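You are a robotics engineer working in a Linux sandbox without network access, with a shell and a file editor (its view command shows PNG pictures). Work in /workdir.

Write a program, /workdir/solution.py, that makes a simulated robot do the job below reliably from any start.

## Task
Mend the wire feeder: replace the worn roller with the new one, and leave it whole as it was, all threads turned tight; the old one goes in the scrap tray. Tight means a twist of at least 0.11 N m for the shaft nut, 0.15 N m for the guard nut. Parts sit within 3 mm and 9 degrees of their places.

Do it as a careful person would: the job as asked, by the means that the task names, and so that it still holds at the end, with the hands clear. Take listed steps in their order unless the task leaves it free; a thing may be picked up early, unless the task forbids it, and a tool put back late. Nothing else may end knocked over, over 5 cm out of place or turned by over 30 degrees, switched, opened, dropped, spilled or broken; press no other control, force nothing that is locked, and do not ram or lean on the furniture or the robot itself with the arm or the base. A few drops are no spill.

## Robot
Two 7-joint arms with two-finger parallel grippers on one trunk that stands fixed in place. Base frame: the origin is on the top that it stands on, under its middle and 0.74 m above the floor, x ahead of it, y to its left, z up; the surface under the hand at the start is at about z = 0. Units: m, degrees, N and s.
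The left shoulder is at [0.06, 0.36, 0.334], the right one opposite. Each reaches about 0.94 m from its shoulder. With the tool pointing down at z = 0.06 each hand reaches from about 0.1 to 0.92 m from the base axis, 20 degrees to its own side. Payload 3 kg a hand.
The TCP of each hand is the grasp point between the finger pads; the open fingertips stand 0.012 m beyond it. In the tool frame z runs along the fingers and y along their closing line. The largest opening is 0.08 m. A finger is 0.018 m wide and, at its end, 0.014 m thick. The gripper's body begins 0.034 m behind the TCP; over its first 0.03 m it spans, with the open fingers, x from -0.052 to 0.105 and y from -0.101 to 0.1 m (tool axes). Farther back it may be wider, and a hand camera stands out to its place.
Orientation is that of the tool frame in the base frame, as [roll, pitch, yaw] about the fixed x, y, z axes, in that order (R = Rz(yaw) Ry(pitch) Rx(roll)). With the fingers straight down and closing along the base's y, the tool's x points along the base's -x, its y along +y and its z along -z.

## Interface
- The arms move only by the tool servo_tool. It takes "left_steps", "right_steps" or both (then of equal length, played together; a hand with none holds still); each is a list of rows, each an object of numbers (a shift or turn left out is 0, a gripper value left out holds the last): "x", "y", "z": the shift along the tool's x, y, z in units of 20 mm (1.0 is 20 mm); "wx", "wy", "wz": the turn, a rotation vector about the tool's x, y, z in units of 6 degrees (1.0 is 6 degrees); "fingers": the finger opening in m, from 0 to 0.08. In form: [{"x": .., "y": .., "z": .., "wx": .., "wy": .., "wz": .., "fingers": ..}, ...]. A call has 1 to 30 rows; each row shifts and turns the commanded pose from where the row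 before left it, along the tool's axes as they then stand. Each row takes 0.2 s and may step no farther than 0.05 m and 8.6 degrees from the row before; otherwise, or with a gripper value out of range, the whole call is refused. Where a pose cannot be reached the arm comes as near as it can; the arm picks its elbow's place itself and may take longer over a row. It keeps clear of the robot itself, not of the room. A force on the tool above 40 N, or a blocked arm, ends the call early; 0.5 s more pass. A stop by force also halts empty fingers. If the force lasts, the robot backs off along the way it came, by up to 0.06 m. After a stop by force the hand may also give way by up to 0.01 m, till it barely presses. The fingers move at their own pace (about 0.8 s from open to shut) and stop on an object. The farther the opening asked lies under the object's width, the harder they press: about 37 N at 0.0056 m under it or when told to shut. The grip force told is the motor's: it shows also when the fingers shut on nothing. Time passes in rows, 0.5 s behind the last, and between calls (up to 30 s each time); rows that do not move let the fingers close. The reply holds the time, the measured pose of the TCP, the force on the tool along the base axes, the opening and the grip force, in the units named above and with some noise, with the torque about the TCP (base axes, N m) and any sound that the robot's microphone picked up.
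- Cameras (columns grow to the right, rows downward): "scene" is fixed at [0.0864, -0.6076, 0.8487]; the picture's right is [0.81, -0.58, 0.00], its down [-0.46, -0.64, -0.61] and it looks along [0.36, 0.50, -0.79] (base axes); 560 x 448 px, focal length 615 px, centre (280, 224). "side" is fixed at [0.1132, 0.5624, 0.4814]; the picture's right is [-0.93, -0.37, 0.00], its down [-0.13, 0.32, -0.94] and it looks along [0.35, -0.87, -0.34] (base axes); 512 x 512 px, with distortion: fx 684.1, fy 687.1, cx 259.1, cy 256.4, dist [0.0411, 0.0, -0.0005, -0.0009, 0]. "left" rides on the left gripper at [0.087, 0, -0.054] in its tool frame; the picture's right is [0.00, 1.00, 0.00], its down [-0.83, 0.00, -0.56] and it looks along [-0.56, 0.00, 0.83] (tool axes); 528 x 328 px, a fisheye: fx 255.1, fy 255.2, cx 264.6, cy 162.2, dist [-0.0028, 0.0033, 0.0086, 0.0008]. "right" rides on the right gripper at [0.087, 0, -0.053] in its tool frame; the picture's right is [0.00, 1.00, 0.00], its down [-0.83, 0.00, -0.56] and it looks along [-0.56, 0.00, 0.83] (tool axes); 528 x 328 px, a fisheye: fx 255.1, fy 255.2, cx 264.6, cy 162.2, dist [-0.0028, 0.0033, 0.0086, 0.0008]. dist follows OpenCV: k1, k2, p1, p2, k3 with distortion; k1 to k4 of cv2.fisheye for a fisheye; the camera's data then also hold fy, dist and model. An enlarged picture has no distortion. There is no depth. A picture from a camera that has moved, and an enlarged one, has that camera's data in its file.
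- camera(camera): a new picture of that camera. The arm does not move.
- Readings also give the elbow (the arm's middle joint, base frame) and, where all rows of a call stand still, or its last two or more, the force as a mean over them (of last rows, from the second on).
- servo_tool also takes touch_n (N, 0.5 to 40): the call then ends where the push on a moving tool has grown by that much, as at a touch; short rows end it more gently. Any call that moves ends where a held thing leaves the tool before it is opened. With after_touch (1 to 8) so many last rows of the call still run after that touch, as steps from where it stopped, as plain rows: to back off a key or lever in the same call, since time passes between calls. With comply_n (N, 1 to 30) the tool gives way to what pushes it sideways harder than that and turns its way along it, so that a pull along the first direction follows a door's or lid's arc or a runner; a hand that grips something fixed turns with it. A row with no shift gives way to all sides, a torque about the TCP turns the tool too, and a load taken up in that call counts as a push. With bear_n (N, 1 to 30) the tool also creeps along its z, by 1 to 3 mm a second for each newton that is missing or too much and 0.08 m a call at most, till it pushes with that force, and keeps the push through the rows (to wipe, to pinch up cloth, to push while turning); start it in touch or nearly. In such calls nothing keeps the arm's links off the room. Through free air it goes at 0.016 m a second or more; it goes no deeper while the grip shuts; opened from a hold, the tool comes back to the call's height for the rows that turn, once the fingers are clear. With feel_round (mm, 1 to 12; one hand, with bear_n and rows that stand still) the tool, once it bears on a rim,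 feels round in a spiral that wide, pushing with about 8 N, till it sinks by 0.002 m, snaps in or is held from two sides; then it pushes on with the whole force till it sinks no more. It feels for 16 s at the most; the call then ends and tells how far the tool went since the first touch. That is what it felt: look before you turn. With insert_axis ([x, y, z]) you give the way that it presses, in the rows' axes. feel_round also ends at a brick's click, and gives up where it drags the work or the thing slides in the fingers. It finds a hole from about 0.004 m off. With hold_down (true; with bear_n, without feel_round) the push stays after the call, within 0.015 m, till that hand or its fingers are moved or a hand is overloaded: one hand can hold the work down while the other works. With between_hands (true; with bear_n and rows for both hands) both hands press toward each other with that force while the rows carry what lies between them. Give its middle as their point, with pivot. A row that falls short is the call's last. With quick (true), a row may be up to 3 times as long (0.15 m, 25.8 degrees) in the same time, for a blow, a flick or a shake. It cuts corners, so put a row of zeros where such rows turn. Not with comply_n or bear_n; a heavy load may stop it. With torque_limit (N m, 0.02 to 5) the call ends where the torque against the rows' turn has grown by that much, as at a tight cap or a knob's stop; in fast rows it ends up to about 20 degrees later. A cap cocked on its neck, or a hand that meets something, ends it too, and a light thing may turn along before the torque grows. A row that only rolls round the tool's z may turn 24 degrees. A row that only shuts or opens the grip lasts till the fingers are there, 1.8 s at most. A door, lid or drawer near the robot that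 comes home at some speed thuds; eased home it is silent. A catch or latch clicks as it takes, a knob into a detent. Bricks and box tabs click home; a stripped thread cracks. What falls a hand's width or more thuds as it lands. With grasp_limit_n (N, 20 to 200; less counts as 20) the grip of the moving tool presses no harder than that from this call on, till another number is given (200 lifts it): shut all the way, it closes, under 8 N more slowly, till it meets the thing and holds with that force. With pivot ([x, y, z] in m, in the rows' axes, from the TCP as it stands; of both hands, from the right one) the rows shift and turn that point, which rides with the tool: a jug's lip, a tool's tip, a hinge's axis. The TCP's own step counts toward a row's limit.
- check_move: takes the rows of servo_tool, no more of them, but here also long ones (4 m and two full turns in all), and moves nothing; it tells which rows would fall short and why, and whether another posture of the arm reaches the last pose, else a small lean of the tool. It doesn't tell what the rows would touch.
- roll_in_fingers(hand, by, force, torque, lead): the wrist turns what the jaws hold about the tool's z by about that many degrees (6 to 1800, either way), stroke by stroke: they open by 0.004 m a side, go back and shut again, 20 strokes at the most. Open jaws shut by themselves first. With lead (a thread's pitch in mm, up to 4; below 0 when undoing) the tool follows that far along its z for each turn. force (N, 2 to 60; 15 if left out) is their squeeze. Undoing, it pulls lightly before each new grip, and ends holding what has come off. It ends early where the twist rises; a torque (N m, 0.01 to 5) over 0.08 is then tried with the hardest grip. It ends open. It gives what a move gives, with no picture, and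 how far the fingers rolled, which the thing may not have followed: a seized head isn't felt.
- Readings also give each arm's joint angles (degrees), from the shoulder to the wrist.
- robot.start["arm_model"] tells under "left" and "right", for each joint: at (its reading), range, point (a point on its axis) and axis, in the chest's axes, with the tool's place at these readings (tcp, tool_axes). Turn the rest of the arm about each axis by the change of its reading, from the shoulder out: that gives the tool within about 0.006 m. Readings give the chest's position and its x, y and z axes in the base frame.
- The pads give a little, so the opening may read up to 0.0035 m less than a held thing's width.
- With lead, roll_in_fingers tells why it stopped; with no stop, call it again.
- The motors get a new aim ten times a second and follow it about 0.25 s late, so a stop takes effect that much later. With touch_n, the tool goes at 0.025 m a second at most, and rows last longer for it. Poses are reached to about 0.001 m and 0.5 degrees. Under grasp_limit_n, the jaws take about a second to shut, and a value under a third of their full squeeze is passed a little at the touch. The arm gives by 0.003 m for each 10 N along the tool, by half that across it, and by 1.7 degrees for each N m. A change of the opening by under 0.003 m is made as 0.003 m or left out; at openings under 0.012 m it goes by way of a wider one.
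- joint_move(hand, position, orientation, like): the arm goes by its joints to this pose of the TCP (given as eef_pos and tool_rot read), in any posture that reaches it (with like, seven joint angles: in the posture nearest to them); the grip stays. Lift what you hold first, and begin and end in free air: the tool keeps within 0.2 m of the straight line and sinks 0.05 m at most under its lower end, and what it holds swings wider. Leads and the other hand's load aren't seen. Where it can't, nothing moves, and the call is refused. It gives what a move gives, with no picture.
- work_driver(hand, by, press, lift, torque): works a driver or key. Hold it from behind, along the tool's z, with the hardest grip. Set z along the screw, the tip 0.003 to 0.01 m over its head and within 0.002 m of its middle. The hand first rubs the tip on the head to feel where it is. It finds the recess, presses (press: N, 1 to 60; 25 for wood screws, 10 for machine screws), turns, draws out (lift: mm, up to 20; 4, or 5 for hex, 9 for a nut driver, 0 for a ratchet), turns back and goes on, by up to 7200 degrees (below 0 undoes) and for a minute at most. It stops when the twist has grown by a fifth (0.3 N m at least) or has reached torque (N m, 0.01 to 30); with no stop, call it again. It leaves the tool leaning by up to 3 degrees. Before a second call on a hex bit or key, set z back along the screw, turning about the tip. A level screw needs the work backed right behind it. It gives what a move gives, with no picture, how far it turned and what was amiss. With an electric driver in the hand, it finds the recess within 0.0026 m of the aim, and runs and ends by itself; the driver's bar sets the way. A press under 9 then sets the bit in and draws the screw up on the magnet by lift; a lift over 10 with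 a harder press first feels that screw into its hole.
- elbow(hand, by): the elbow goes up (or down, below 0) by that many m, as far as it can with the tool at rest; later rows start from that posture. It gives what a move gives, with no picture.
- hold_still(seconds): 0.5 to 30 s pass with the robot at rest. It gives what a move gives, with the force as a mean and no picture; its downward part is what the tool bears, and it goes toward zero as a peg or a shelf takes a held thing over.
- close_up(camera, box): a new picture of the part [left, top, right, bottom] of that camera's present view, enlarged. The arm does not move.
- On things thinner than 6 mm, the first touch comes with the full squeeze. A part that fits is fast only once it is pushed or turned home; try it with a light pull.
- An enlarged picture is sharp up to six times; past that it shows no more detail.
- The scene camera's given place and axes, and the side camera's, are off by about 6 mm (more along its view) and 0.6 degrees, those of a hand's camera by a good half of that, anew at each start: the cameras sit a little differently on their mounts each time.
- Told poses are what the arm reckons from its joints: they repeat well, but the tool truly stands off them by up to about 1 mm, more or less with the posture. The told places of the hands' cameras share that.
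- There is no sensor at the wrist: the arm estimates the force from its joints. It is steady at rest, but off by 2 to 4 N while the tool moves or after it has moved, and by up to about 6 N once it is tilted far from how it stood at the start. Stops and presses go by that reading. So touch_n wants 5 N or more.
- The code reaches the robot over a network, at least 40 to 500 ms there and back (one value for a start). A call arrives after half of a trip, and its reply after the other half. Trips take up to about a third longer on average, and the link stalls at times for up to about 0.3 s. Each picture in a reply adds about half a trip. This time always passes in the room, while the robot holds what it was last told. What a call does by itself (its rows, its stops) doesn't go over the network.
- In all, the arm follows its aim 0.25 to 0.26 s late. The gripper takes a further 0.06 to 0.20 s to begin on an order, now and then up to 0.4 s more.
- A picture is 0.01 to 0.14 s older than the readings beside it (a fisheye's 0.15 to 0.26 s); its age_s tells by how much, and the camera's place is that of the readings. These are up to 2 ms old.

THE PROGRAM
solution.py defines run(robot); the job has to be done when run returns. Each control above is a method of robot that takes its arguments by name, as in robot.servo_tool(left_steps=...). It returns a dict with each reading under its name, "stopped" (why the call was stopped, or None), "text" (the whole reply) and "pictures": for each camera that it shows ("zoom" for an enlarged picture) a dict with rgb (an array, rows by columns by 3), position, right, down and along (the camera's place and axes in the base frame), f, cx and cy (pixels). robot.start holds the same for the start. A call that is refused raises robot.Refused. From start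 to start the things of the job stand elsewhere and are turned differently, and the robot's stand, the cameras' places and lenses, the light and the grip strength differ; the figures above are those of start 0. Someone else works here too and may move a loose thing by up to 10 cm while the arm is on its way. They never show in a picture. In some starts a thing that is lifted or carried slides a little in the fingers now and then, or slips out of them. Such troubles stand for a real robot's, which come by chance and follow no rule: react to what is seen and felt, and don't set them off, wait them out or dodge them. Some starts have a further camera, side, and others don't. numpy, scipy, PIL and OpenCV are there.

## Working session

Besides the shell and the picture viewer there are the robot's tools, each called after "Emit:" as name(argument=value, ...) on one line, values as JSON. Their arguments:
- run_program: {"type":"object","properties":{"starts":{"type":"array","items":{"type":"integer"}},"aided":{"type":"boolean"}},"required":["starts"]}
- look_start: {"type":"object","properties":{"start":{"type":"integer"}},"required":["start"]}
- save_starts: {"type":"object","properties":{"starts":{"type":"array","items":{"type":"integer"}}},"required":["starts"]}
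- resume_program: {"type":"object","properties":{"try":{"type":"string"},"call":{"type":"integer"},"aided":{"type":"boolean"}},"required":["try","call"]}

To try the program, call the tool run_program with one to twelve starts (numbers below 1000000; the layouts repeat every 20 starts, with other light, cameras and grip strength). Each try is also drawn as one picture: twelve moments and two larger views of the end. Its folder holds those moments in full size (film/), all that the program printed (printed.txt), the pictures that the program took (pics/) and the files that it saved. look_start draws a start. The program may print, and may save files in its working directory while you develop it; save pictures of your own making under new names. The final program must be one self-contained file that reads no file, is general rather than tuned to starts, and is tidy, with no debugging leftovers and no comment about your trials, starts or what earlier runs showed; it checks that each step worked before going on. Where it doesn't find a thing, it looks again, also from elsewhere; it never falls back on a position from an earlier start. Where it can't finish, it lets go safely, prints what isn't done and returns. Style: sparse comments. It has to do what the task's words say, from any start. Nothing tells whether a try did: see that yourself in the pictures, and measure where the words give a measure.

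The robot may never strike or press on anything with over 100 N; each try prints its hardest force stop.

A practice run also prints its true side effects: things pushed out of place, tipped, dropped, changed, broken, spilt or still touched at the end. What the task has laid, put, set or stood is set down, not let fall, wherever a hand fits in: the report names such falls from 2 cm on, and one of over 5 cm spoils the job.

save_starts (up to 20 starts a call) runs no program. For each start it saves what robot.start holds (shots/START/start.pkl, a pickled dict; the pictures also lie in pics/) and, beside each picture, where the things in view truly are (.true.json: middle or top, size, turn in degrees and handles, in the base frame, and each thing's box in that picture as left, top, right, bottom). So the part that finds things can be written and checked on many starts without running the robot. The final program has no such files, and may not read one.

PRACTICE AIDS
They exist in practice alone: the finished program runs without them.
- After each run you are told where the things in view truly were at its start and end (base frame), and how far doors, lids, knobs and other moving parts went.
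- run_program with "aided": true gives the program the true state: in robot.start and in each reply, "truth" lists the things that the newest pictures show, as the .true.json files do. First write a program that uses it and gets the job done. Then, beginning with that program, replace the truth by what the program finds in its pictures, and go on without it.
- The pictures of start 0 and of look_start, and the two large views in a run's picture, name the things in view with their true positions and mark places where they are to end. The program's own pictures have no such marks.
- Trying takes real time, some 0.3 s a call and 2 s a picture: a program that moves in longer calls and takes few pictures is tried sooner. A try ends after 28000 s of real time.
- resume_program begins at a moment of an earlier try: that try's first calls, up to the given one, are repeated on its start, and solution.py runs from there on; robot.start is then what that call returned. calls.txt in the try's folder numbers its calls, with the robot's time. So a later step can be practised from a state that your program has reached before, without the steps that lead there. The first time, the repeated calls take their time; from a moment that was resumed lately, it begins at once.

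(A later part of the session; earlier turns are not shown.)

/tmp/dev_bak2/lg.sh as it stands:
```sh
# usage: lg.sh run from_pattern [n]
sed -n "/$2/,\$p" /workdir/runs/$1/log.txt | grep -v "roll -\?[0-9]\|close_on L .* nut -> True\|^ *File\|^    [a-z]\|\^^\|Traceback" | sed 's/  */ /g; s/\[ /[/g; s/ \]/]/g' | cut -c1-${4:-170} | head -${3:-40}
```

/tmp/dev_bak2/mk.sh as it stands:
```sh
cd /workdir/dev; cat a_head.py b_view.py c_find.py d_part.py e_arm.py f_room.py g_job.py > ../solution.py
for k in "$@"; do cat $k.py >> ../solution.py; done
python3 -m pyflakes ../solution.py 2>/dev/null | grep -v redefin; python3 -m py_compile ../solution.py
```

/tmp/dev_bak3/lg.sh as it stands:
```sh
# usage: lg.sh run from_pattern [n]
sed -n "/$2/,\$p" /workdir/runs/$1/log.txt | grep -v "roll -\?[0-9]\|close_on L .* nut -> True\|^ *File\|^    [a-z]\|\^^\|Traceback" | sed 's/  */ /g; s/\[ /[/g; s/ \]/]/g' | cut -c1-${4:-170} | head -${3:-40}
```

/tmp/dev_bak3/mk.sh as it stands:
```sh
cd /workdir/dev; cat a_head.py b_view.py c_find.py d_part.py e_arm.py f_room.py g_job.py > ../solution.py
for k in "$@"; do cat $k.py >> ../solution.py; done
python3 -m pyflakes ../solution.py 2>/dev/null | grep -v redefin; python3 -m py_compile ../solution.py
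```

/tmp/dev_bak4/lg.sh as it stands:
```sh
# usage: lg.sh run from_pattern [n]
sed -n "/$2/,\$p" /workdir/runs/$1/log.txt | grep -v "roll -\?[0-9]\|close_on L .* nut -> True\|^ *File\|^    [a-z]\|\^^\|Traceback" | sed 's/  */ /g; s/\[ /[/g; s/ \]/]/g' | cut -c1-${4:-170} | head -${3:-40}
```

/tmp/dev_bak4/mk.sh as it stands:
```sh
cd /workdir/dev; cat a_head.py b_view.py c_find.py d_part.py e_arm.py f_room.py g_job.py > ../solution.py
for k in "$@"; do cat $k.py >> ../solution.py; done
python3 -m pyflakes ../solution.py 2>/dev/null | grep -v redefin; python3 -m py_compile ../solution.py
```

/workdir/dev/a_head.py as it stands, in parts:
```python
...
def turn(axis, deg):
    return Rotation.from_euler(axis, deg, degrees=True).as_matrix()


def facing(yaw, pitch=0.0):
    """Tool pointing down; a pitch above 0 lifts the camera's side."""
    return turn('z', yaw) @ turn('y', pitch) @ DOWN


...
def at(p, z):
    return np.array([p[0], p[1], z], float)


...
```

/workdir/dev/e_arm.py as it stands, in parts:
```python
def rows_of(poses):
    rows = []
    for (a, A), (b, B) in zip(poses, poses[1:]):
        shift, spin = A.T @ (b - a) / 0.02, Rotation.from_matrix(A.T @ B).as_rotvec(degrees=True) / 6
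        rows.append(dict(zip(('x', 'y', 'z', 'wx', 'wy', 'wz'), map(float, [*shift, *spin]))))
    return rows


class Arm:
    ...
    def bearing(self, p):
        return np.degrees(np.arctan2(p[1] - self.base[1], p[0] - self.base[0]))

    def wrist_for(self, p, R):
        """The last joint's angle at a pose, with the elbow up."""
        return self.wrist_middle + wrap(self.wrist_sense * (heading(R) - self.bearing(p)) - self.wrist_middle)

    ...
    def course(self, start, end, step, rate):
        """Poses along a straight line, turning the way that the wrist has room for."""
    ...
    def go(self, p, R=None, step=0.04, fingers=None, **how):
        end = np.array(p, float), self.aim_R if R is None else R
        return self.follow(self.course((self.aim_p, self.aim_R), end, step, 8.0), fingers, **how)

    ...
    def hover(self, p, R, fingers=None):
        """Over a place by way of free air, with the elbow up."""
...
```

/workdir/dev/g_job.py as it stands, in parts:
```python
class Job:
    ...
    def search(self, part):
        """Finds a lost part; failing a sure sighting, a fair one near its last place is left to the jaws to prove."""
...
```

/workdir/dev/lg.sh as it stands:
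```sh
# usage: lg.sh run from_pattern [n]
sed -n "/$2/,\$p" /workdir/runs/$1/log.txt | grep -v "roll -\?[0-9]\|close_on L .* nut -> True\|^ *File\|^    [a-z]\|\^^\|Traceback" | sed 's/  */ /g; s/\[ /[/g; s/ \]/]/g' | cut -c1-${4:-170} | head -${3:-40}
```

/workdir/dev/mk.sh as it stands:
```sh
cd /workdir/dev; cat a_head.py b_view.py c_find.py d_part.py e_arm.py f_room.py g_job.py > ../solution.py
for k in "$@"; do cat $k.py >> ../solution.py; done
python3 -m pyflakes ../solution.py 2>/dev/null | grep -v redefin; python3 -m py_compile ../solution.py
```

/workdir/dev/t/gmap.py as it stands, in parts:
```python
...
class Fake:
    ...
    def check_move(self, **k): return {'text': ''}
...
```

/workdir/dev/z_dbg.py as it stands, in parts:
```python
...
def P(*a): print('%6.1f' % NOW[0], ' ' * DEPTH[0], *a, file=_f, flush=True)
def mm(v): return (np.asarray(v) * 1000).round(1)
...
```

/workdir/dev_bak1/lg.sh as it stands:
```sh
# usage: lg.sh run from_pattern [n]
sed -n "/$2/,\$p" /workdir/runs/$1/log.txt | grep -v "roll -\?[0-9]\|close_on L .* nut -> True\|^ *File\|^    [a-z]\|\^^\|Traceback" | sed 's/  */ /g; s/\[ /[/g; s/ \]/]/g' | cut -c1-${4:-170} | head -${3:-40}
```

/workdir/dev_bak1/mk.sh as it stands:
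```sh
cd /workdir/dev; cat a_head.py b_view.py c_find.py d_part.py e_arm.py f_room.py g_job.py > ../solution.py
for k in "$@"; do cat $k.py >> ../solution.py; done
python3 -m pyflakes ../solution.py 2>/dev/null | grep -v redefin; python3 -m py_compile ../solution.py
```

Emit:
run_program(starts=[421,440,441,442,443,444], aided=true)

```text
start 421: the program ran to its end; ended at 924 s after 538 calls; force stops 0; side effects: none; picture: runs/058_start421/film.png
truly, at the start (base frame, m): new roller middle [0.208, -0.195, 0.008], turned -112.0 degrees; shaft collar middle [0.318, -0.23, 0.069], turned -90.0 degrees; pressure yoke middle [0.345, -0.23, 0.06], turned -90.0 degrees; roller guard middle [0.318, -0.23, 0.106], turned -90.0 degrees; shaft nut middle [0.318, -0.23, 0.082], turned -90.0 degrees; guard nut middle [0.318, -0.278, 0.109], turned -90.0 degrees; worn roller middle [0.318, -0.23, 0.057], turned -90.0 degrees; scrap top [0.273, -0.419, 0.004], turned -93.0 degrees; feeder leaflet middle [0.58, -0.18, 0.133], turned -94.0 degrees; spool nut middle [0.33, -0.1, 0.098], turned -90.0 degrees; wire spool middle [0.33, -0.1, 0.068], turned -90.0 degrees; scrap tray middle [0.273, -0.419, 0.015], turned -93.0 degrees; centre disc middle [0.425, 0.17, 0.014], turned 90.0 degrees
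truly, at the end (base frame, m): new roller middle [0.179, -0.218, 0.008], turned -113.0 degrees; shaft collar middle [0.162, -0.154, 0.004], turned -105.0 degrees; pressure yoke middle [0.25, -0.17, 0.015], turned 90.0 degrees; roller guard middle [0.25, 0.055, 0.011], turned 180.0 degrees; shaft nut middle [0.186, -0.035, 0.009], turned -91.0 degrees; guard nut middle [0.178, -0.098, 0.01], turned 152.0 degrees; worn roller middle [0.274, -0.418, 0.012], turned -134.0 degrees; scrap top [0.272, -0.417, 0.004], turned -93.0 degrees; flower leaflet middle [0.589, 0.395, 0.133], turned -90.0 degrees; spoon leaf middle [0.345, 0.232, 0.034], turned -90.0 degrees; flower stand middle [0.31, 0.395, 0.095], turned -90.0 degrees; petal holder middle [0.425, 0.255, 0.019], turned -90.0 degrees; scrap tray middle [0.272, -0.417, 0.015], turned -93.0 degrees; spoon leaf middle [0.275, 0.232, 0.034], turned -90.0 degrees; stem sleeve middle [0.215, 0.27, 0.028], turned 90.0 degrees; stem parts board middle [0.325, 0.215, 0.011], turned -90.0 degrees
slip guard nut z150; found guard nut [  0 -48 104] t0; found worn roller [ -43 -187    4] t0; slip new roller z39; found new roller [-139   11    0] t0; Stopped: the new roller does not go on. Not done: fit the new roller, fit the collar, fit the shaft nut, fit the yoke, fit the guard, fit the guard nut.

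start 440: the program ran to its end; ended at 1011 s after 603 calls; force stops 0; side effects: none; picture: runs/058_start440/film.png
truly, at the start (base frame, m): new roller middle [0.288, -0.252, 0.008], turned 86.0 degrees; shaft collar middle [0.368, -0.13, 0.069], turned -90.0 degrees; pressure yoke middle [0.395, -0.13, 0.06], turned -90.0 degrees; roller guard middle [0.368, -0.13, 0.106], turned -90.0 degrees; shaft nut middle [0.368, -0.13, 0.082], turned -90.0 degrees; guard nut middle [0.368, -0.178, 0.109], turned -90.0 degrees; worn roller middle [0.368, -0.13, 0.057], turned -90.0 degrees; scrap top [0.377, -0.346, 0.004], turned -15.0 degrees; spool nut middle [0.38, 0.0, 0.098], turned -90.0 degrees; wire spool middle [0.38, 0.0, 0.068], turned -90.0 degrees; feeder leaflet middle [0.623, -0.209, 0.133], turned -88.0 degrees; scrap tray middle [0.377, -0.346, 0.015], turned -15.0 degrees
truly, at the end (base frame, m): new roller middle [0.368, -0.13, 0.057], turned 176.0 degrees; shaft collar middle [0.369, -0.13, 0.069], turned -100.0 degrees; pressure yoke middle [0.395, -0.13, 0.06], turned -90.0 degrees; roller guard middle [0.368, -0.13, 0.106], turned -90.0 degrees; shaft nut middle [0.368, -0.13, 0.082], turned 23.0 degrees; guard nut middle [0.368, -0.178, 0.108], turned -124.0 degrees; worn roller middle [0.377, -0.346, 0.012], turned -151.0 degrees; scrap top [0.377, -0.346, 0.004], turned -15.0 degrees; spoon leaf middle [0.395, 0.332, 0.034], turned -90.0 degrees; petal holder middle [0.475, 0.355, 0.019], turned -90.0 degrees; stem parts board middle [0.375, 0.315, 0.011], turned -90.0 degrees; centre disc middle [0.475, 0.27, 0.014], turned 90.0 degrees; flower stand middle [0.36, 0.495, 0.095], turned -90.0 degrees; flower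 leaflet middle [0.639, 0.495, 0.133], turned -90.0 degrees
inj slip yoke z54; found yoke [-112    0   -1] t10; slip new roller z47; found new roller [ -79 -114    0] t0; found yoke [-108    2    0] t0; inj slip yoke z80; found yoke [32  1 44] t3; found yoke [27  0 45] t0; The feeder is mended.

start 441: the program ran to its end; ended at 1322 s after 782 calls; force stops 0; side effects: none; picture: runs/058_start441/film.png
truly, at the start (base frame, m): new roller middle [0.208, -0.195, 0.008], turned -112.0 degrees; shaft collar middle [0.318, -0.23, 0.069], turned -90.0 degrees; pressure yoke middle [0.345, -0.23, 0.06], turned -90.0 degrees; roller guard middle [0.318, -0.23, 0.106], turned -90.0 degrees; shaft nut middle [0.318, -0.23, 0.082], turned -90.0 degrees; guard nut middle [0.318, -0.278, 0.109], turned -90.0 degrees; worn roller middle [0.318, -0.23, 0.057], turned -90.0 degrees; scrap top [0.273, -0.419, 0.004], turned -93.0 degrees; spool nut middle [0.33, -0.1, 0.098], turned -90.0 degrees; feeder leaflet middle [0.58, -0.18, 0.133], turned -94.0 degrees; wire spool middle [0.33, -0.1, 0.068], turned -90.0 degrees; scrap tray middle [0.273, -0.419, 0.015], turned -93.0 degrees; centre disc middle [0.425, 0.17, 0.014], turned 90.0 degrees
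truly, at the end (base frame, m): new roller middle [0.318, -0.23, 0.057], turned -1.0 degrees; shaft collar middle [0.319, -0.23, 0.069], turned -90.0 degrees; pressure yoke middle [0.345, -0.23, 0.06], turned -90.0 degrees; roller guard middle [0.318, -0.23, 0.106], turned -90.0 degrees; shaft nut middle [0.318, -0.23, 0.082], turned -101.0 degrees; guard nut middle [0.318, -0.278, 0.108], turned -91.0 degrees; worn roller middle [0.271, -0.417, 0.012], turned 156.0 degrees; scrap top [0.273, -0.419, 0.004], turned -93.0 degrees; flower leaflet middle [0.589, 0.395, 0.133], turned -90.0 degrees; spoon leaf middle [0.345, 0.232, 0.034], turned -90.0 degrees; petal holder middle [0.425, 0.255, 0.019], turned -90.0 degrees; scrap tray middle [0.273, -0.419, 0.015], turned -93.0 degrees; spoon leaf middle [0.275, 0.232, 0.034], turned -90.0 degrees; stem parts board middle [0.325, 0.215, 0.011], turned -90.0 degrees; centre disc middle [0.425, 0.17, 0.014], turned 90.0 degrees
inj slip yoke z92; found yoke [-7  0 83] t2; inj found new roller [-112   35    0] t0; found yoke [-58  47   1] t59; found yoke [27  0 45] t0; found worn roller [ -48 -186    4] t0; The feeder is mended.

start 442: the program ran to its end; ended at 1147 s after 638 calls; force stops 0; side effects: none; picture: runs/058_start442/film.png
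truly, at the start (base frame, m): new roller middle [0.257, -0.205, 0.008], turned -129.0 degrees; shaft collar middle [0.368, -0.23, 0.069], turned -90.0 degrees; pressure yoke middle [0.395, -0.23, 0.06], turned -90.0 degrees; roller guard middle [0.368, -0.23, 0.106], turned -90.0 degrees; shaft nut middle [0.368, -0.23, 0.082], turned -90.0 degrees; guard nut middle [0.368, -0.278, 0.109], turned -90.0 degrees; worn roller middle [0.368, -0.23, 0.057], turned -90.0 degrees; scrap top [0.247, -0.44, 0.004], turned 167.0 degrees; spool nut middle [0.38, -0.1, 0.098], turned -90.0 degrees; wire spool middle [0.38, -0.1, 0.068], turned -90.0 degrees; feeder leaflet middle [0.603, -0.194, 0.133], turned -91.0 degrees; scrap tray middle [0.247, -0.44, 0.015], turned 167.0 degrees
truly, at the end (base frame, m): new roller middle [0.368, -0.23, 0.057], turned -90.0 degrees; shaft collar middle [0.368, -0.23, 0.069], turned -88.0 degrees; pressure yoke middle [0.395, -0.23, 0.06], turned -90.0 degrees; roller guard middle [0.368, -0.23, 0.106], turned -90.0 degrees; shaft nut middle [0.368, -0.23, 0.082], turned -88.0 degrees; guard nut middle [0.368, -0.278, 0.108], turned -106.0 degrees; worn roller middle [0.264, -0.457, 0.012], turned -57.0 degrees; scrap top [0.247, -0.44, 0.004], turned 167.0 degrees; flower stand middle [0.36, 0.395, 0.095], turned -90.0 degrees; spoon petal middle [0.373, 0.54, 0.049], turned 0.0 degrees; spoon leaf middle [0.395, 0.232, 0.034], turned -90.0 degrees; flower leaflet middle [0.639, 0.395, 0.133], turned -90.0 degrees; spoon petal middle [0.463, 0.54, 0.049], turned 0.0 degrees; scrap tray middle [0.247, -0.44, 0.015], turned 167.0 degrees; spoon leaf middle [0.325, 0.232, 0.034], turned -90.0 degrees; stem sleeve middle [0.265, 0.27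, 0.028], turned 90.0 degrees
found worn roller [-104 -226    4] t0; inj slip yoke z49; found yoke [-108   70    0] t0; inj slip yoke z53; found yoke [-109   70   -1] t9; found yoke [27  0 45] t0; The feeder is mended.

start 443: the program ran to its end; ended at 1169 s after 597 calls; force stops 0; side effects: none; picture: runs/058_start443/film.png
truly, at the start (base frame, m): new roller middle [0.383, -0.279, 0.008], turned -130.0 degrees; shaft collar middle [0.368, -0.13, 0.069], turned -90.0 degrees; pressure yoke middle [0.395, -0.13, 0.06], turned -90.0 degrees; roller guard middle [0.368, -0.13, 0.106], turned -90.0 degrees; shaft nut middle [0.368, -0.13, 0.082], turned -90.0 degrees; guard nut middle [0.368, -0.178, 0.109], turned -90.0 degrees; worn roller middle [0.368, -0.13, 0.057], turned -90.0 degrees; scrap top [0.235, -0.213, 0.004], turned 22.0 degrees; feeder leaflet middle [0.628, -0.114, 0.133], turned -91.0 degrees; spool nut middle [0.38, 0.0, 0.098], turned -90.0 degrees; wire spool middle [0.38, 0.0, 0.068], turned -90.0 degrees; centre disc middle [0.475, 0.27, 0.014], turned 90.0 degrees; scrap tray middle [0.235, -0.213, 0.015], turned 22.0 degrees
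truly, at the end (base frame, m): new roller middle [0.368, -0.13, 0.057], turned -89.0 degrees; shaft collar middle [0.368, -0.13, 0.069], turned -90.0 degrees; pressure yoke middle [0.204, -0.126, 0.015], turned -62.0 degrees; roller guard middle [0.226, -0.003, 0.011], turned -90.0 degrees; shaft nut middle [0.368, -0.13, 0.082], turned 46.0 degrees; guard nut middle [0.237, -0.079, 0.011], turned -153.0 degrees; worn roller middle [0.234, -0.212, 0.012], turned -111.0 degrees; scrap top [0.235, -0.213, 0.004], turned 22.0 degrees; spoon leaf middle [0.395, 0.332, 0.034], turned -90.0 degrees; spoon leaf middle [0.325, 0.332, 0.034], turned -90.0 degrees; petal holder middle [0.475, 0.355, 0.019], turned -90.0 degrees; stem sleeve middle [0.265, 0.37, 0.028], turned 90.0 degrees; stem sleeve middle [0.265, 0.315, 0.028], turned 90.0 degrees; stem parts board middle [0.375, 0.315, 0.011], turned -90.0 degrees; centre disc middle [0.475, 0.27, 0.014], turned 90.0 degrees; stem sleeve middle [0.265, 0.26, 0.028], turned 90.0 degrees
inj slip yoke z38; found yoke [-78  31   0] t0; inj slip yoke z43; found yoke [-161    5   29] t175; found yoke [-165    4   31] t179; found yoke [-165    4   30] t179; found yoke [-165    3   31] t179; found yoke [-164    4   31] t179; found yoke [-165    4   31] t179; found yoke [-162    4   29] t177; found yoke [-162    5   30] t178; found yoke [-162    5   29] t177; Stopped: the yoke could not be picked up. Not done: fit the yoke, fit the guard, fit the guard nut.

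start 444: the program ran to its end; ended at 1055 s after 584 calls; force stops 1, the hardest at 40 N; side effects: none; picture: runs/058_start444/film.png
truly, at the start (base frame, m): new roller middle [0.468, -0.202, 0.008], turned -10.0 degrees; shaft collar middle [0.368, -0.13, 0.069], turned -90.0 degrees; pressure yoke middle [0.395, -0.13, 0.06], turned -90.0 degrees; roller guard middle [0.368, -0.13, 0.106], turned -90.0 degrees; shaft nut middle [0.368, -0.13, 0.082], turned -90.0 degrees; guard nut middle [0.368, -0.178, 0.109], turned -90.0 degrees; worn roller middle [0.368, -0.13, 0.057], turned -90.0 degrees; scrap top [0.43, -0.354, 0.004], turned -73.0 degrees; feeder leaflet middle [0.639, -0.111, 0.133], turned -91.0 degrees; scrap tray middle [0.43, -0.354, 0.015], turned -73.0 degrees; spool nut middle [0.38, 0.0, 0.098], turned -90.0 degrees; wire spool middle [0.38, 0.0, 0.068], turned -90.0 degrees; centre disc middle [0.475, 0.27, 0.014], turned 90.0 degrees
truly, at the end (base frame, m): new roller middle [0.368, -0.13, 0.057], turned 89.0 degrees; shaft collar middle [0.369, -0.13, 0.069], turned -91.0 degrees; pressure yoke middle [0.395, -0.13, 0.06], turned -90.0 degrees; roller guard middle [0.368, -0.13, 0.106], turned -91.0 degrees; shaft nut middle [0.368, -0.13, 0.082], turned 32.0 degrees; guard nut middle [0.368, -0.178, 0.108], turned 104.0 degrees; worn roller middle [0.428, -0.356, 0.012], turned -27.0 degrees; scrap top [0.43, -0.354, 0.004], turned -73.0 degrees; spoon leaf middle [0.395, 0.332, 0.034], turned -90.0 degrees; petal holder middle [0.475, 0.355, 0.019], turned -90.0 degrees; stem parts board middle [0.375, 0.315, 0.011], turned -90.0 degrees; centre disc middle [0.475, 0.27, 0.014], turned 90.0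 degrees; stem sleeve middle [0.265, 0.26, 0.028], turned 90.0 degrees; flower leaflet middle [0.639, 0.495, 0.133], turned -90.0 degrees
found worn roller [  60 -226    4] t0; inj slip yoke z56; found yoke [-108    2   -2] t18; inj slip yoke z71; found yoke [27  0 45] t0; found yoke [27  0 45] t0; The feeder is mended.
```

```bash
cd /workdir; bash dev/lg.sh 058_start421 "fit new roller" 70 200
```

```text
 561.8 > fit new roller #329
 564.2 > pick L new roller #330
 564.2 no reach: ow 5, 6, 7 (row 5: the arm would meet the other arm; short by 0.031 m and 36.0 de
 564.2 no reach: ow 2, 3, 4 (row 2: the arm would meet the other arm; short by 0.008 m and 2.0 deg
 564.2 choose L [1560] new roller -> ([209.3 -194.9 18.9] y3/p12 0.0514)
 575.6 inspect L new roller [208.1 -195. 0.] 0.0120 -> True | est [207.9 -194.8 0.] 68 t0 loose true [208 -195 8] y-112.0 t0
 579.3 still_there L new roller -> True | tcp [209.1 -194.3 56.4] F [-0.4 0.5 -0.3] w 0.051 q3 -5 | est [207.9 -194.8 0.] 68 t0 loose true [208 -195 8] y-112.0 t0
 582.6 creep 0.0189 -> False | tcp [209.4 -193.8 18.5] F [-0.1 0.7 -0.5] w 0.051 q3 -3
 584.4 close_on L new roller -> True | tcp [209.3 -193.8 18.6] F [-0.3 0.8 -0.4] w 0.035 q3 -3 | est [207.9 -194.8 0.] 68 t0 held true [207 -194 8] y-109.0 t0
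 584.4 pick -> True | tcp [209.3 -193.8 18.6] F [-0.3 0.8 -0.4] w 0.035 q3 -3 | est [207.9 -194.8 0.] 68 t0 held true [207 -194 8] y-109.0 t0
 584.4 > slide_on L new roller #341
 584.4 slide_on -> False | tcp [209.3 -193.8 18.6] F [-0.3 0.8 -0.4] w 0.035 q3 -3 | est [207.9 -194.8 0.] 68 t0 held true [207 -194 8] y-109.0 t0
 584.4 > park L new roller #341
 584.4 choose L [192] new roller -> ([179.5 -218. 18.6] y-0/p12 0.0494)
 588.7 carry [179.5 -218. 18.6] y-0/p12 -> True | tcp [179.7 -218.6 170.5] F [0. 0.8 -1.9] w 0.035 q3 5
 591.3 #345 servo_tool STOP stopped in row 6 (left hand): the held thing left the tool; the commanded pose is now the measured one
 592.6 SLIP new roller [177.6 -217.5 39.8]
 592.6 > search new roller #346
 592.6 > locate new roller [177.6 -217.5 39.8] 0.0343 #346
 619.4 swing_to [237.4 -222.9 220.] y150/p0 -> True | tcp [237.3 -222.9 219.9] F [0.5 0.2 -0.1] w 0.0801 q3 3
 621.8 fit_pose 3 views 0.83 [178.2 -218.3 7.2] t179 true [178 -218 8] y-112.0 t0
 621.8 locate -> (0.3049 [178. -218.3 15.2] y38/p-0) | est [177.6 -217.5 39.8] 64 t0 lost true [178 -218 8] y-112.0 t0
 621.8 > fit new roller #364
 629.7 > pick L new roller #365
 629.7 no reach: ow 3, 4, 5 (row 3: the arm would meet the other arm; short by 0.008 m and 4.0 deg
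 629.7 choose L [1560] new roller -> ([178.8 -217.2 18.9] y-124/p-12 0.0514)
 639.0 inspect L new roller [178.1 -218.3 0.] 0.0120 -> True | est [177.3 -219.1 0.] 68 t0 loose true [178 -218 8] y-112.0 t0
 639.0 pick -> False | tcp [178.9 -217.8 169.7] F [0.6 0.3 -0.4] w 0.051 q3 -1 | est [177.3 -219.1 0.] 68 t0 loose true [178 -218 8] y-112.0 t0
 639.0 > pick L new roller #370
 641.1 no reach: ow 3, 4, 5 (row 3: the arm would meet the other arm; short by 0.007 m and 1.0 deg
 641.1 choose L [1560] new roller -> ([178. -218. 18.9] y-124/p-12 0.0514)
 649.2 inspect L new roller [177.3 -219.1 0.] 0.0120 -> True | est [177.1 -219.3 0.] 68 t0 loose true [178 -218 8] y-112.0 t0
 653.0 still_there L new roller -> True | tcp [177.9 -219.2 56.9] F [0.2 1. -0.5] w 0.051 q3 2 | est [177.1 -219.3 0.] 68 t0 loose true [178 -218 8] y-112.0 t0
 656.4 creep 0.0189 -> False | tcp [178.6 -218.3 18.9] F [0.7 0.4 0.3] w 0.051 q3 4
 657.7 close_on L new roller -> True | tcp [178.5 -218.4 18.9] F [0.7 0.3 0.5] w 0.0367 q3 4 | est [177.1 -219.3 0.] 68 t0 held true [178 -219 8] y-112.0 t0
 657.7 pick -> True | tcp [178.5 -218.4 18.9] F [0.7 0.3 0.5] w 0.0367 q3 4 | est [177.1 -219.3 0.] 68 t0 held true [178 -219 8] y-112.0 t0
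 657.7 > slide_on L new roller #381
 657.7 slide_on -> False | tcp [178.5 -218.4 18.9] F [0.7 0.3 0.5] w 0.0367 q3 4 | est [177.1 -219.3 0.] 68 t0 held true [178 -219 8] y-112.0 t0
 657.7 > park L new roller #381
 657.7 choose L [192] new roller -> ([178.7 -216.7 18.9] y-120/p-12 0.0494)
 659.9 carry [178.7 -216.7 18.9] y-120/p-12 -> True | tcp [179.3 -216.3 51.2] F [-0.7 0.3 -1.2] w 0.0367 q3 1
 662.5 creep 0.0309 -> False | tcp [178.7 -216.6 31.3] F [0.7 0.4 -0.8] w 0.0367 q3 2
 668.0 creep 0.0109 -> True | tcp [178.9 -217. 18.6] F [0.2 0.8 0.3] w 0.0367 q3 3
 671.5 set_down L new roller ([178.7 -216.7 18.9] y-120/p-12 0.0494) -> True | tcp [178. -217. 170.] F [1.9 0.6 -0.4] w 0.0497 q3 -2 | est [178.1 -218.4 0.] 72 t0 loose true [179 -217 8] y-108.0 t0
 673.2 > pick L new roller #390
 673.2 no reach: ow 3, 4, 5 (row 3: the arm would meet the other arm; short by 0.007 m and 1.0 deg
 673.2 choose L [1560] new roller -> ([178.8 -217.3 18.9] y-120/p-12 0.0514)
 681.1 inspect L new roller [178.1 -218.4 0.] 0.0120 -> True | est [178.3 -218.4 0.] 73 t0 loose true [179 -217 8] y-108.0 t0
 684.9 still_there L new roller -> True | tcp [179.2 -216.8 56.7] F [0.2 0.5 -0.2] w 0.0497 q3 0 | est [178.3 -218.4 0.] 73 t0 loose true [179 -217 8] y-108.0 t0
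 688.2 creep 0.0189 -> False | tcp [178.7 -217. 19.2] F [0.2 0.9 0.1] w 0.0497 q3 3
 690.0 close_on L new roller -> True | tcp [178.6 -216.9 19.3] F [0. 1. 0.1] w 0.0367 q3 3 | est [178.3 -218.4 0.] 73 t0 held true [179 -217 8] y-108.0 t0
 690.0 pick -> True | tcp [178.6 -216.9 19.3] F [0. 1. 0.1] w 0.0367 q3 3 | est [178.3 -218.4 0.] 73 t0 held true [179 -217 8] y-108.0 t0
 690.0 > slide_on L new roller #400
 690.0 slide_on -> False | tcp [178.6 -216.9 19.3] F [0. 1. 0.1] w 0.0367 q3 3 | est [178.3 -218.4 0.] 73 t0 held true [179 -217 8] y-108.0 t0
 690.0 > park L new roller #400
 690.0 choose L [192] new roller -> ([178.7 -216.8 19.3] y-120/p-12 0.0494)
 692.1 carry [178.7 -216.8 19.3] y-120/p-12 -> True | tcp [178.4 -217.1 51.4] F [0.3 0.9 -1.9] w 0.0367 q3 1
 694.6 creep 0.0313 -> False | tcp [179. -217. 30.9] F [0.3 0.5 -1.4] w 0.0367 q3 3
 699.9 creep 0.0113 -> True | tcp [178.3 -217. 19.4] F [0.5 1.6 1.4] w 0.0367 q3 3
 703.3 set_down L new roller ([178.7 -216.8 19.3] y-120/p-12 0.0494) -> True | tcp [178.4 -216.7 170.] F [0.6 1.5 -0.4] w 0.0497 q3 -1 | est [177.6 -218.3 0.] 73 t0 loose true [178 -217 8] y-108.0 t0
 704.9 > pick L new roller #409
 704.9 no reach: ow 3, 4, 5 (row 3: the arm would meet the other arm; short by 0.007 m and 1.0 deg
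 704.9 choose L [1560] new roller -> ([178. -217.8 19.] y-131/p-6 0.0514)
 713.6 inspect L new roller [177.6 -218.3 0.] 0.0120 -> True | est [177.8 -218.3 0.] 74 t0 loose true [178 -217 8] y-108.0 t0
 717.4 still_there L new roller -> True | tcp [178.9 -218.4 57.2] F [0.4 0.4 -0.9] w 0.0497 q3 -1 | est [177.8 -218.3 0.] 74 t0 loose true [178 -217 8] y-108.0 t0
 720.6 creep 0.0190 -> False | tcp [179.4 -218.5 19.2] F [0. 0.8 0.2] w 0.0497 q3 -1
 721.9 close_on L new roller -> True | tcp [179.4 -218.4 19.3] F [0. 0.8 0.5] w 0.035 q3 -1 | est [177.8 -218.3 0.] 74 t0 held true [179 -218 8] y-108.0 t0
 721.9 pick -> True | tcp [179.4 -218.4 19.3] F [0. 0.8 0.5] w 0.035 q3 -1 | est [177.8 -218.3 0.] 74 t0 held true [179 -218 8] y-108.0 t0
 721.9 > slide_on L new roller #419
 721.9 slide_on -> False | tcp [179.4 -218.4 19.3] F [0. 0.8 0.5] w 0.035 q3 -1 | est [177.8 -218.3 0.] 74 t0 held true [179 -218 8] y-108.0 t0
```

```bash
cd /workdir; bash dev/lg.sh 058_start443 "fit yoke" 70 180
```

```text
 601.7 > fit yoke #363
 601.7 > pick L yoke #363
 601.7 choose L [104] yoke -> ([298.2 -87.6 34.9] y0/p-12 0.0800)
 608.8 swing_to [298.2 -87.6 220.] y0/p-12 -> True | tcp [298.5 -88.4 219.8] F [-0.2 0.8 -0.1] w 0.0799 q3 -39
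 612.1 still_there L yoke -> True | tcp [298.4 -87.4 95.2] F [-0.8 0.6 1.4] w 0.0799 q3 -31 | est [299.5 -87.6 0.] -180 t0 loose true [300 -88 15] y90.0 t0
 616.2 creep 0.0349 -> False | tcp [298.5 -88.1 34.3] F [0. 0.3 1.1] w 0.0799 q3 -24
 617.7 close_on L yoke -> True | tcp [298.5 -88. 34.3] F [0.1 0.3 0.9] w 0.0694 q3 -24 | est [299.5 -87.6 0.] -180 t0 held true [300 -88 15] y90.0 t0
 617.7 pick -> True | tcp [298.5 -88. 34.3] F [0.1 0.3 0.9] w 0.0694 q3 -24 | est [299.5 -87.6 0.] -180 t0 held true [300 -88 15] y90.0 t0
 617.7 > slide_on L yoke #374
 617.7 choose L [1] yoke -> ([395.7 -129.7 79.3] y180/p-12 0.0780)
 620.3 INJECT yoke [275.2 -113.5 72.9]
 623.2 SLIP yoke [276.2 -113.6 38.6]
 623.2 > search yoke #378
 623.2 > locate yoke [276.2 -113.6 38.6] 0.0407 #378
 641.0 fit_pose 3 views 0.59 [287.9 -98.5 13.5] t7 true [289 -99 15] y90.0 t0
 641.0 locate -> (0.1275 [286.1 -98.9 -1.9] y180/p173) | est [276.2 -113.6 38.6] -180 t0 lost true [289 -99 15] y90.0 t0
 641.0 > fit yoke #391
 641.0 > pick L yoke #391
 641.0 choose L [104] yoke -> ([288.2 -98.2 34.9] y-0/p-12 0.0800)
 661.1 swing_to [288.2 -98.2 220.] y-0/p-12 -> True | tcp [289. -98.4 219.3] F [-1.8 1.3 0.3] w 0.0799 q3 -18
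 664.5 still_there L yoke -> True | tcp [288.2 -98.5 95.2] F [-1.1 0.6 1.6] w 0.0799 q3 -16 | est [289.5 -98.2 0.] 180 t0 loose true [289 -99 15] y90.0 t0
 668.7 creep 0.0349 -> False | tcp [287.7 -98.9 34.1] F [-0.2 0.8 2.1] w 0.0799 q3 -16
 670.1 close_on L yoke -> True | tcp [287.7 -98.9 34.2] F [-0.2 0.7 2.1] w 0.0694 q3 -16 | est [289.5 -98.2 0.] 180 t0 held true [289 -99 15] y90.0 t0
 670.1 pick -> True | tcp [287.7 -98.9 34.2] F [-0.2 0.7 2.1] w 0.0694 q3 -16 | est [289.5 -98.2 0.] 180 t0 held true [289 -99 15] y90.0 t0
 670.1 > slide_on L yoke #402
 670.1 choose L [1] yoke -> ([396.5 -129.7 79.2] y180/p-12 0.0780)
 672.1 carry [261.2 -129.7 0.] y-0/p-12 -> True | tcp [260.6 -129.2 73.4] F [-0.1 0.9 0.1] w 0.0694 q3 -14
 679.3 carry [261.2 -129.7 0.] y180/p-12 -> True | tcp [260.8 -129.5 89.4] F [0.1 0.5 -1.4] w 0.0694 q3 19
 680.4 INJECT yoke [268.5 -129.8 78.1]
 683.7 SLIP yoke [266.9 -130.2 43.6]
 683.7 > search yoke #409
 683.7 > locate yoke [266.9 -130.2 43.6] 0.0407 #409
 700.1 fit_pose 3 views 0.32 [301.6 -129.5 32.1] t8 true [204 -126 15] y-62.0 t180
 700.1 locate -> (-0.1355 [301.8 -131.6 16.7] y4/p180) | est [266.9 -130.2 43.6] -0 t0 lost true [204 -126 15] y-62.0 t180
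 729.0 > locate yoke [202. -138. 0.] 0.0307 #432
 744.2 fit_pose 3 views 0.58 [205. -125. 14.2] t175 true [204 -126 15] y-62.0 t180
 744.2 locate -> (0.1195 [206. -124.2 29.7] y28/p5) | est [266.9 -130.2 43.6] -0 t0 lost true [204 -126 15] y-62.0 t180
 744.2 > fit yoke #444
 754.3 > pick L yoke #445
 754.3 choose L [100] yoke -> None
 754.3 > drag L yoke #445
 754.3 choose L [443] yoke -> ([200.2 -131.5 43.1] y-150/p0 0.0000 [-60. 0. 0.])
 770.3 creep 0.0511 -> False | tcp [199.6 -132.2 49.6] F [0.3 0.7 1.8] w 0.0 q3 13
 773.6 creep 0.0371 -> False | tcp [200.4 -131.6 35.7] F [-0.6 0. 1.9] w 0.0 q3 12
 775.6 > search yoke #450
 775.6 > locate yoke [206. -124.2 29.7] 0.0407 #450
 791.0 fit_pose 3 views 0.55 [203. -125.2 15.7] t179 true [204 -126 15] y-62.0 t180
 791.0 locate -> (0.0948 [202.8 -125.2 31.2] y28/p-0) | est [206. -124.2 29.7] 28 t175 lost true [204 -126 15] y-62.0 t180
 791.0 drag -> True | tcp [241.1 -144.4 170.1] F [-2. 1.1 -0.5] w 0.0799 q3 27 | est [202.8 -125.2 31.2] 28 t179 loose true [204 -126 15] y-62.0 t180
 791.0 pick -> False | tcp [241.1 -144.4 170.1] F [-2. 1.1 -0.5] w 0.0799 q3 27 | est [202.8 -125.2 31.2] 28 t179 loose true [204 -126 15] y-62.0 t180
 791.0 > pick L yoke #463
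 791.0 choose L [104] yoke -> None
 791.0 > drag L yoke #463
 791.0 choose L [480] yoke -> ([195.7 -128.9 43.4] y-120/p0 0.0000 [-29. 7.8 0.])
 819.1 creep 0.0514 -> False | tcp [195.8 -129.3 50.2] F [-0.3 0. 1.] w 0.0 q3 13
 822.4 creep 0.0374 -> False | tcp [195.9 -129.1 36.4] F [-0.8 1. 1.4] w 0.0 q3 12
 824.4 > search yoke #468
 824.4 > locate yoke [202.8 -125.2 31.2] 0.0407 #468
 839.8 fit_pose 3 views 0.55 [202.9 -125.6 15.4] t179 true [204 -126 15] y-62.0 t180
 839.8 locate -> (0.0867 [202.6 -125.6 30.9] y27/p-1) | est [202.8 -125.2 31.2] 28 t179 lost true [204 -126 15] y-62.0 t180
 839.8 drag -> True | tcp [237.6 -145.3 169.8] F [-2. 1.6 0.2] w 0.0799 q3 29 | est [202.6 -125.6 30.9] 27 t179 loose true [204 -126 15] y-62.0 t180
 839.8 pick -> False | tcp [237.6 -145.3 169.8] F [-2. 1.6 0.2] w 0.0799 q3 29 | est [202.6 -125.6 30.9] 27 t179 loose true [204 -126 15] y-62.0 t180
 839.8 > pick L yoke #481
 839.8 choose L [104] yoke -> None
 839.8 > drag L yoke #481
 839.8 choose L [479] yoke -> ([195.5 -129.2 43.2] y-90/p0 0.0000 [-58. -15.5 0.])
 870.3 creep 0.0512 -> False | tcp [195.2 -129.8 49.2] F [-1.1 1.2 1.4] w 0.0 q3 12
 873.7 creep 0.0372 -> False | tcp [195.1 -130. 36.] F [-0.9 0.4 2.] w 0.0 q3 11
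 875.7 > search yoke #486
 875.7 > locate yoke [202.6 -125.6 30.9] 0.0407 #486
```

```bash
cd /workdir; bash dev/lg.sh 057_start421 "fit new roller" 8 200; echo; bash dev/lg.sh 058_start441 "fit new roller" 22 200; echo; bash dev/lg.sh 058_start421 "remove worn" 45 170; grep -c "meet the other arm" runs/05[4-8]*/log.txt | grep -v ":0"
```

```text
 527.2 > fit new roller #317
 529.6 > pick L new roller #318
 529.6 no reach: ow 6, 7, 8 (row 6: the arm would meet the other arm; short by 0.011 m and 17.0 de
 529.6 choose L [1560] new roller -> ([209.5 -195. 18.9] y5/p12 0.0514)
 540.6 inspect L new roller [208.2 -195.1 0.] 0.0120 -> True | est [208. -194.9 0.] 68 t0 loose true [208 -195 8] y-112.0 t0
 540.6 pick -> False | tcp [210.6 -194.5 169.7] F [0.9 1.1 0.] w 0.0515 q3 -8 | est [208. -194.9 0.] 68 t0 loose true [208 -195 8] y-112.0 t0
 540.6 > pick L new roller #323
 542.6 choose L [1560] new roller -> ([208. -194.9 19.] y-22/p0 0.0514)

 544.2 > fit new roller #338
 544.2 > pick L new roller #338
 544.2 choose L [1560] new roller -> ([208.4 -194.8 19.] y-22/p0 0.0514)
 554.0 inspect L new roller [208.4 -194.8 0.] 0.0120 -> True | est [206.4 -194.8 0.] 68 t0 loose true [206 -195 8] y-112.0 t0
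 557.8 still_there L new roller -> True | tcp [206.2 -194.5 56.8] F [-0.2 -0.1 -0.9] w 0.0525 q3 15 | est [206.4 -194.8 0.] 68 t0 loose true [206 -195 8] y-112.0 t0
 563.8 creep 0.0190 -> True | tcp [205.6 -195.1 27.1] F [-0.9 0.2 -1.7] w 0.0525 q3 14
 566.7 creep 0.0570 -> False | tcp [206.5 -194.5 56.7] F [-0.6 -0.6 -2.2] w 0.0525 q3 15
 566.7 > search new roller #350
 566.7 > locate new roller [206.4 -194.8 0.] 0.0343 #350
 578.7 swing_to [226.4 -160.2 220.] y-120/p0 -> True | tcp [226.8 -159.8 220.] F [0.1 -1.4 -1.2] w 0.0799 q3 0
 586.3 no reach: ow 5 (row 5: the arm would meet the other arm; short by 0.005 m and 11.0 degrees;
 594.7 fit_pose 3 views 0.76 [205.6 -194.8 7.4] t2 true [206 -195 8] y-112.0 t0
 594.7 locate -> (0.2371 [205.4 -194.6 -0.6] y-43/p-178) | est [206.4 -194.8 0.] 68 t0 lost true [206 -195 8] y-112.0 t0
 594.7 pick -> False | tcp [206.4 -194.9 169.7] F [0.3 -0.5 0.] w 0.0799 q3 -16 | est [205.8 -194.8 0.] -43 t0 loose true [206 -195 8] y-112.0 t0
 594.7 > pick L new roller #369
 602.9 choose L [1560] new roller -> ([207. -194.7 18.9] y5/p12 0.0514)
 610.6 inspect L new roller [205.8 -194.8 0.] 0.0120 -> True | est [206.2 -195. 0.] 68 t0 loose true [206 -195 8] y-112.0 t0
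 610.6 pick -> False | tcp [207. -194.3 170.4] F [0.6 1. -0.7] w 0.0512 q3 -11 | est [206.2 -195. 0.] 68 t0 loose true [206 -195 8] y-112.0 t0
 610.6 > pick L new roller #374
 612.8 choose L [1560] new roller -> ([206.2 -195. 19.] y158/p0 0.0514)
 623.3 inspect L new roller [206.2 -195. 0.] 0.0120 -> True | est [205.2 -195. 0.] 68 t0 loose true [206 -195 8] y-112.0 t0
 629.9 creep 0.0190 -> False | tcp [204.7 -196.3 21.6] F [-0.1 0.1 3.3] w 0.0512 q3 9

 446.6 > remove worn roller #220
 453.1 creep 0.0680 -> False | tcp [317.5 -230.3 68.2] F [-0.3 0.4 0.1] w 0.0491 q3 -11
 454.8 close_on L worn roller -> True | tcp [317.9 -230.2 67.8] F [-0.3 0.1 0.6] w 0.0374 q3 -11 | est [318. -230.2 49.] -0 t0 held true [318 -230 57] y-90.0 t0
 460.3 creep 0.1058 -> False | tcp [317.9 -230.1 105.9] F [1.7 0. -2.2] w 0.0374 q3 -13
 460.3 draw_up L worn roller -> None | tcp [317.9 -230.1 105.9] F [1.7 0. -2.2] w 0.0374 q3 -13 | est [318. -230.2 49.] -0 t0 held true [318 -230 95] y-90.0 t0
 460.3 > scrap L worn roller #227
 460.3 no reach: ow 4, 5 (row 4: the arm would meet the other arm; short by 0.039 m and 21.0 degre
 460.3 no reach: ow 5, 6 (row 5: the arm would meet the other arm; short by 0.036 m and 23.0 degre
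 460.3 no reach: ow 4, 5 (row 4: the arm would meet the other arm; short by 0.04 m and 19.0 degree
 460.3 no reach: ow 3, 4 (row 3: the arm would meet the other arm; short by 0.039 m and 16.0 degre
 460.3 no reach: ow 5, 6 (row 5: the arm would meet the other arm; short by 0.036 m and 26.0 degre
 460.3 no reach: ow 4, 5, 6 (row 4: the arm would meet the other arm; short by 0.016 m and 12.0 de
 460.3 no reach: ow 3, 4 (row 3: the arm would meet the other arm; short by 0.048 m and 16.0 degre
 460.3 no reach: ow 3, 4 (row 3: the arm would meet the other arm; short by 0.036 m and 12.0 degre
 460.3 no reach: ow 3, 4 (row 3: the arm would meet the other arm; short by 0.032 m and 7.0 degree
 460.3 no reach: ow 4, 5 (row 4: the arm would meet the other arm; short by 0.043 m and 26.0 degre
 460.3 no reach: ow 3, 4 (row 3: the arm would meet the other arm; short by 0.042 m and 11.0 degre
 460.3 no reach: ow 4, 5, 6 (row 4: the arm would meet the other arm; short by 0.012 m and 8.0 deg
 460.3 no reach: ow 3, 4 (row 3: the arm would meet the other arm; short by 0.043 m and 9.0 degree
 460.3 no reach: ow 5, 6 (row 5: the arm would meet the other arm; short by 0.022 m and 13.0 degre
 460.3 no reach: ow 3, 4 (row 3: the arm would meet the other arm; short by 0.043 m and 11.0 degre
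 460.3 no reach: ow 3, 4 (row 3: the arm would meet the other arm; short by 0.048 m and 14.0 degre
 460.3 no reach: ow 3, 4 (row 3: the arm would meet the other arm; short by 0.046 m and 18.0 degre
 460.3 no reach: ow 4, 5 (row 4: the arm would meet the other arm; short by 0.048 m and 22.0 degre
 460.3 no reach: ow 3, 4 (row 3: the arm would meet the other arm; short by 0.036 m and 6.0 degree
 460.3 no reach: ow 5, 6, 7 (row 5: the arm would meet the other arm; short by 0.028 m and 23.0 de
 460.3 no reach: ow 4, 5 (row 4: the arm would meet the other arm; short by 0.042 m and 23.0 degre
 460.3 no reach: ow 5, 6 (row 5: the arm would meet the other arm; short by 0.026 m and 20.0 degre
 460.3 no reach: ow 4, 5, 6 (row 4: the arm would meet the other arm; short by 0.03 m and 20.0 deg
 460.3 no reach: ow 5, 6 (row 5: the arm would meet the other arm; short by 0.039 m and 31.0 degre
 460.3 no reach: ow 3, 4 (row 3: the arm would meet the other arm; short by 0.036 m and 6.0 degree
 460.3 no reach: ow 3, 4 (row 3: the arm would meet the other arm; short by 0.047 m and 7.0 degree
 460.3 no reach: ow 4, 5, 6, 7 (row 4: the arm would meet the other arm; short by 0.015 m and 10.0
 460.3 no reach: ow 3, 4 (row 3: the arm would meet the other arm; short by 0.034 m and 3.0 degree
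 460.3 no reach: ow 3, 4 (row 3: the arm would meet the other arm; short by 0.036 m and 4.0 degree
 460.3 no reach: ow 3 (row 3: the arm would meet the other arm; short by 0.023 m and 5.0 degrees; 
 460.3 no reach: ow 3, 4 (row 3: the arm would meet the other arm; short by 0.036 m and 2.0 degree
 460.3 no reach: ow 3, 4 (row 3: the arm would meet the other arm; short by 0.036 m and 11.0 degre
 460.3 no reach: ow 5, 6, 7 (row 5: the arm would meet the other arm; short by 0.032 m and 28.0 de
 460.3 no reach: ow 4, 5 (row 4: the arm would meet the other arm; short by 0.019 m and 12.0 degre
 460.3 no reach: ow 3, 4 (row 3: the arm would meet the other arm; short by 0.033 m and 5.0 degree
 460.3 no reach: ow 3, 4 (row 3: the arm would meet the other arm; short by 0.046 m and 7.0 degree
 460.3 no reach: ow 4 (row 4: the arm would meet the other arm; short by 0.025 m and 12.0 degrees;
 460.3 no reach: ow 3, 4 (row 3: the arm would meet the other arm; short by 0.033 m and 6.0 degree
 460.3 no reach: ow 4 (row 4: the arm would meet the other arm; short by 0.012 m and 4.0 degrees; 
runs/054_start401/log.txt:52
runs/054_start402/log.txt:16
runs/055_start401/log.txt:1
runs/056_start418/log.txt:7
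runs/056_start419/log.txt:3
runs/056_start421/log.txt:38
runs/057_start418/log.txt:10
runs/057_start421/log.txt:52
runs/057_start422/log.txt:14
runs/057_start431/log.txt:15
runs/058_start421/log.txt:64
runs/058_start441/log.txt:80
runs/058_start442/log.txt:14
```

View /workdir/runs/058_start421/film.png

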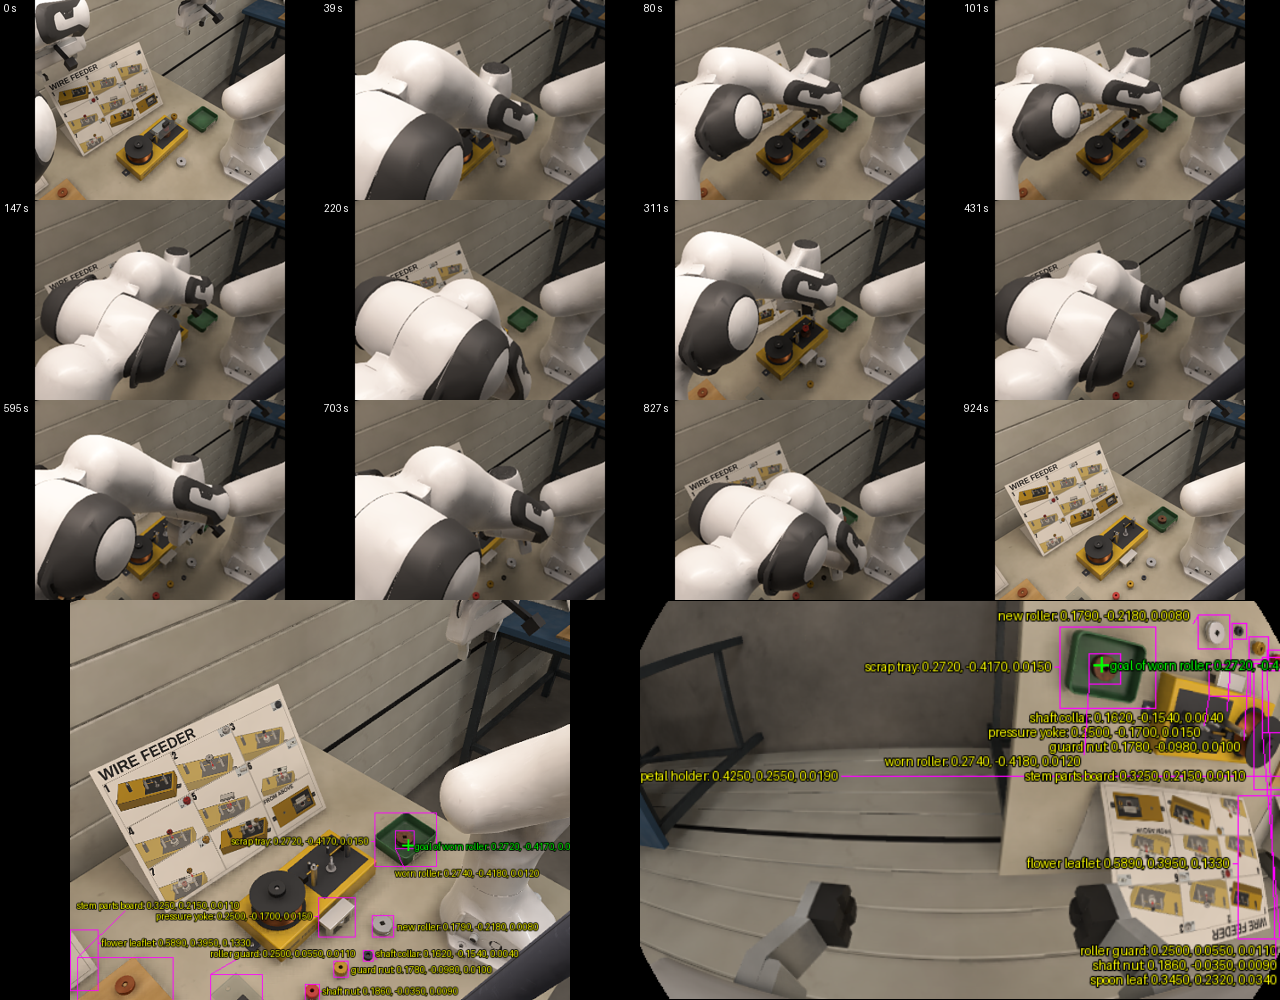

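```bash
cd /workdir; cat > dev/x_t.py <<'E'


import re
def work(self):
    L, Rr = self.left, self.right
    L.go(at(L.p, 0.36)); L.hover(np.array([0.36, -0.12, 0.30]), facing(-90))
    for rest in [(0.30, -0.62, 0.38), (0.42, -0.50, 0.45), (0.17, -0.70, 0.38), (0.06, -0.72, 0.38), (-0.06, -0.70, 0.38), (-0.17, -0.62, 0.38)]:
        p = np.array(rest); Rr.go(p, facing(Rr.bearing(p) + 47))
        P('REST', rest, mm(Rr.p), Rr.q)
        for b in (70, 48, 20, -15):
            out = []
            for yaw in range(-180, 180, 45):
                way = turn('z', b)[:, 0]; R = facing(yaw)
                a = at(Rr.base, 0.17) + way * 0.34
                if abs(L.wrist_for(a - 0.1 * way, R) - L.wrist_middle) > 160: out.append('  -'); continue
                rows = rows_of(L.course((L.aim_p, L.aim_R), (a, R), 0.15, 40)); n = len(rows)
                rows += rows_of([(a - way * 0.01 * k, R) for k in range(20)])
                t = L.robot.check_move(left_steps=rows)['text']
                m = re.search(r'\(row (\d+): ([^;]*)', t)
                out.append('%3d%s' % (34 - (int(m.group(1)) - n - 1), '' if 'other arm' in m.group(2) else '*') if m else ' ok')
            P('  b', b, ' '.join(out))
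Job.work = work
E
bash dev/mk.sh z_dbg x_t
```

```text
(no output)
```

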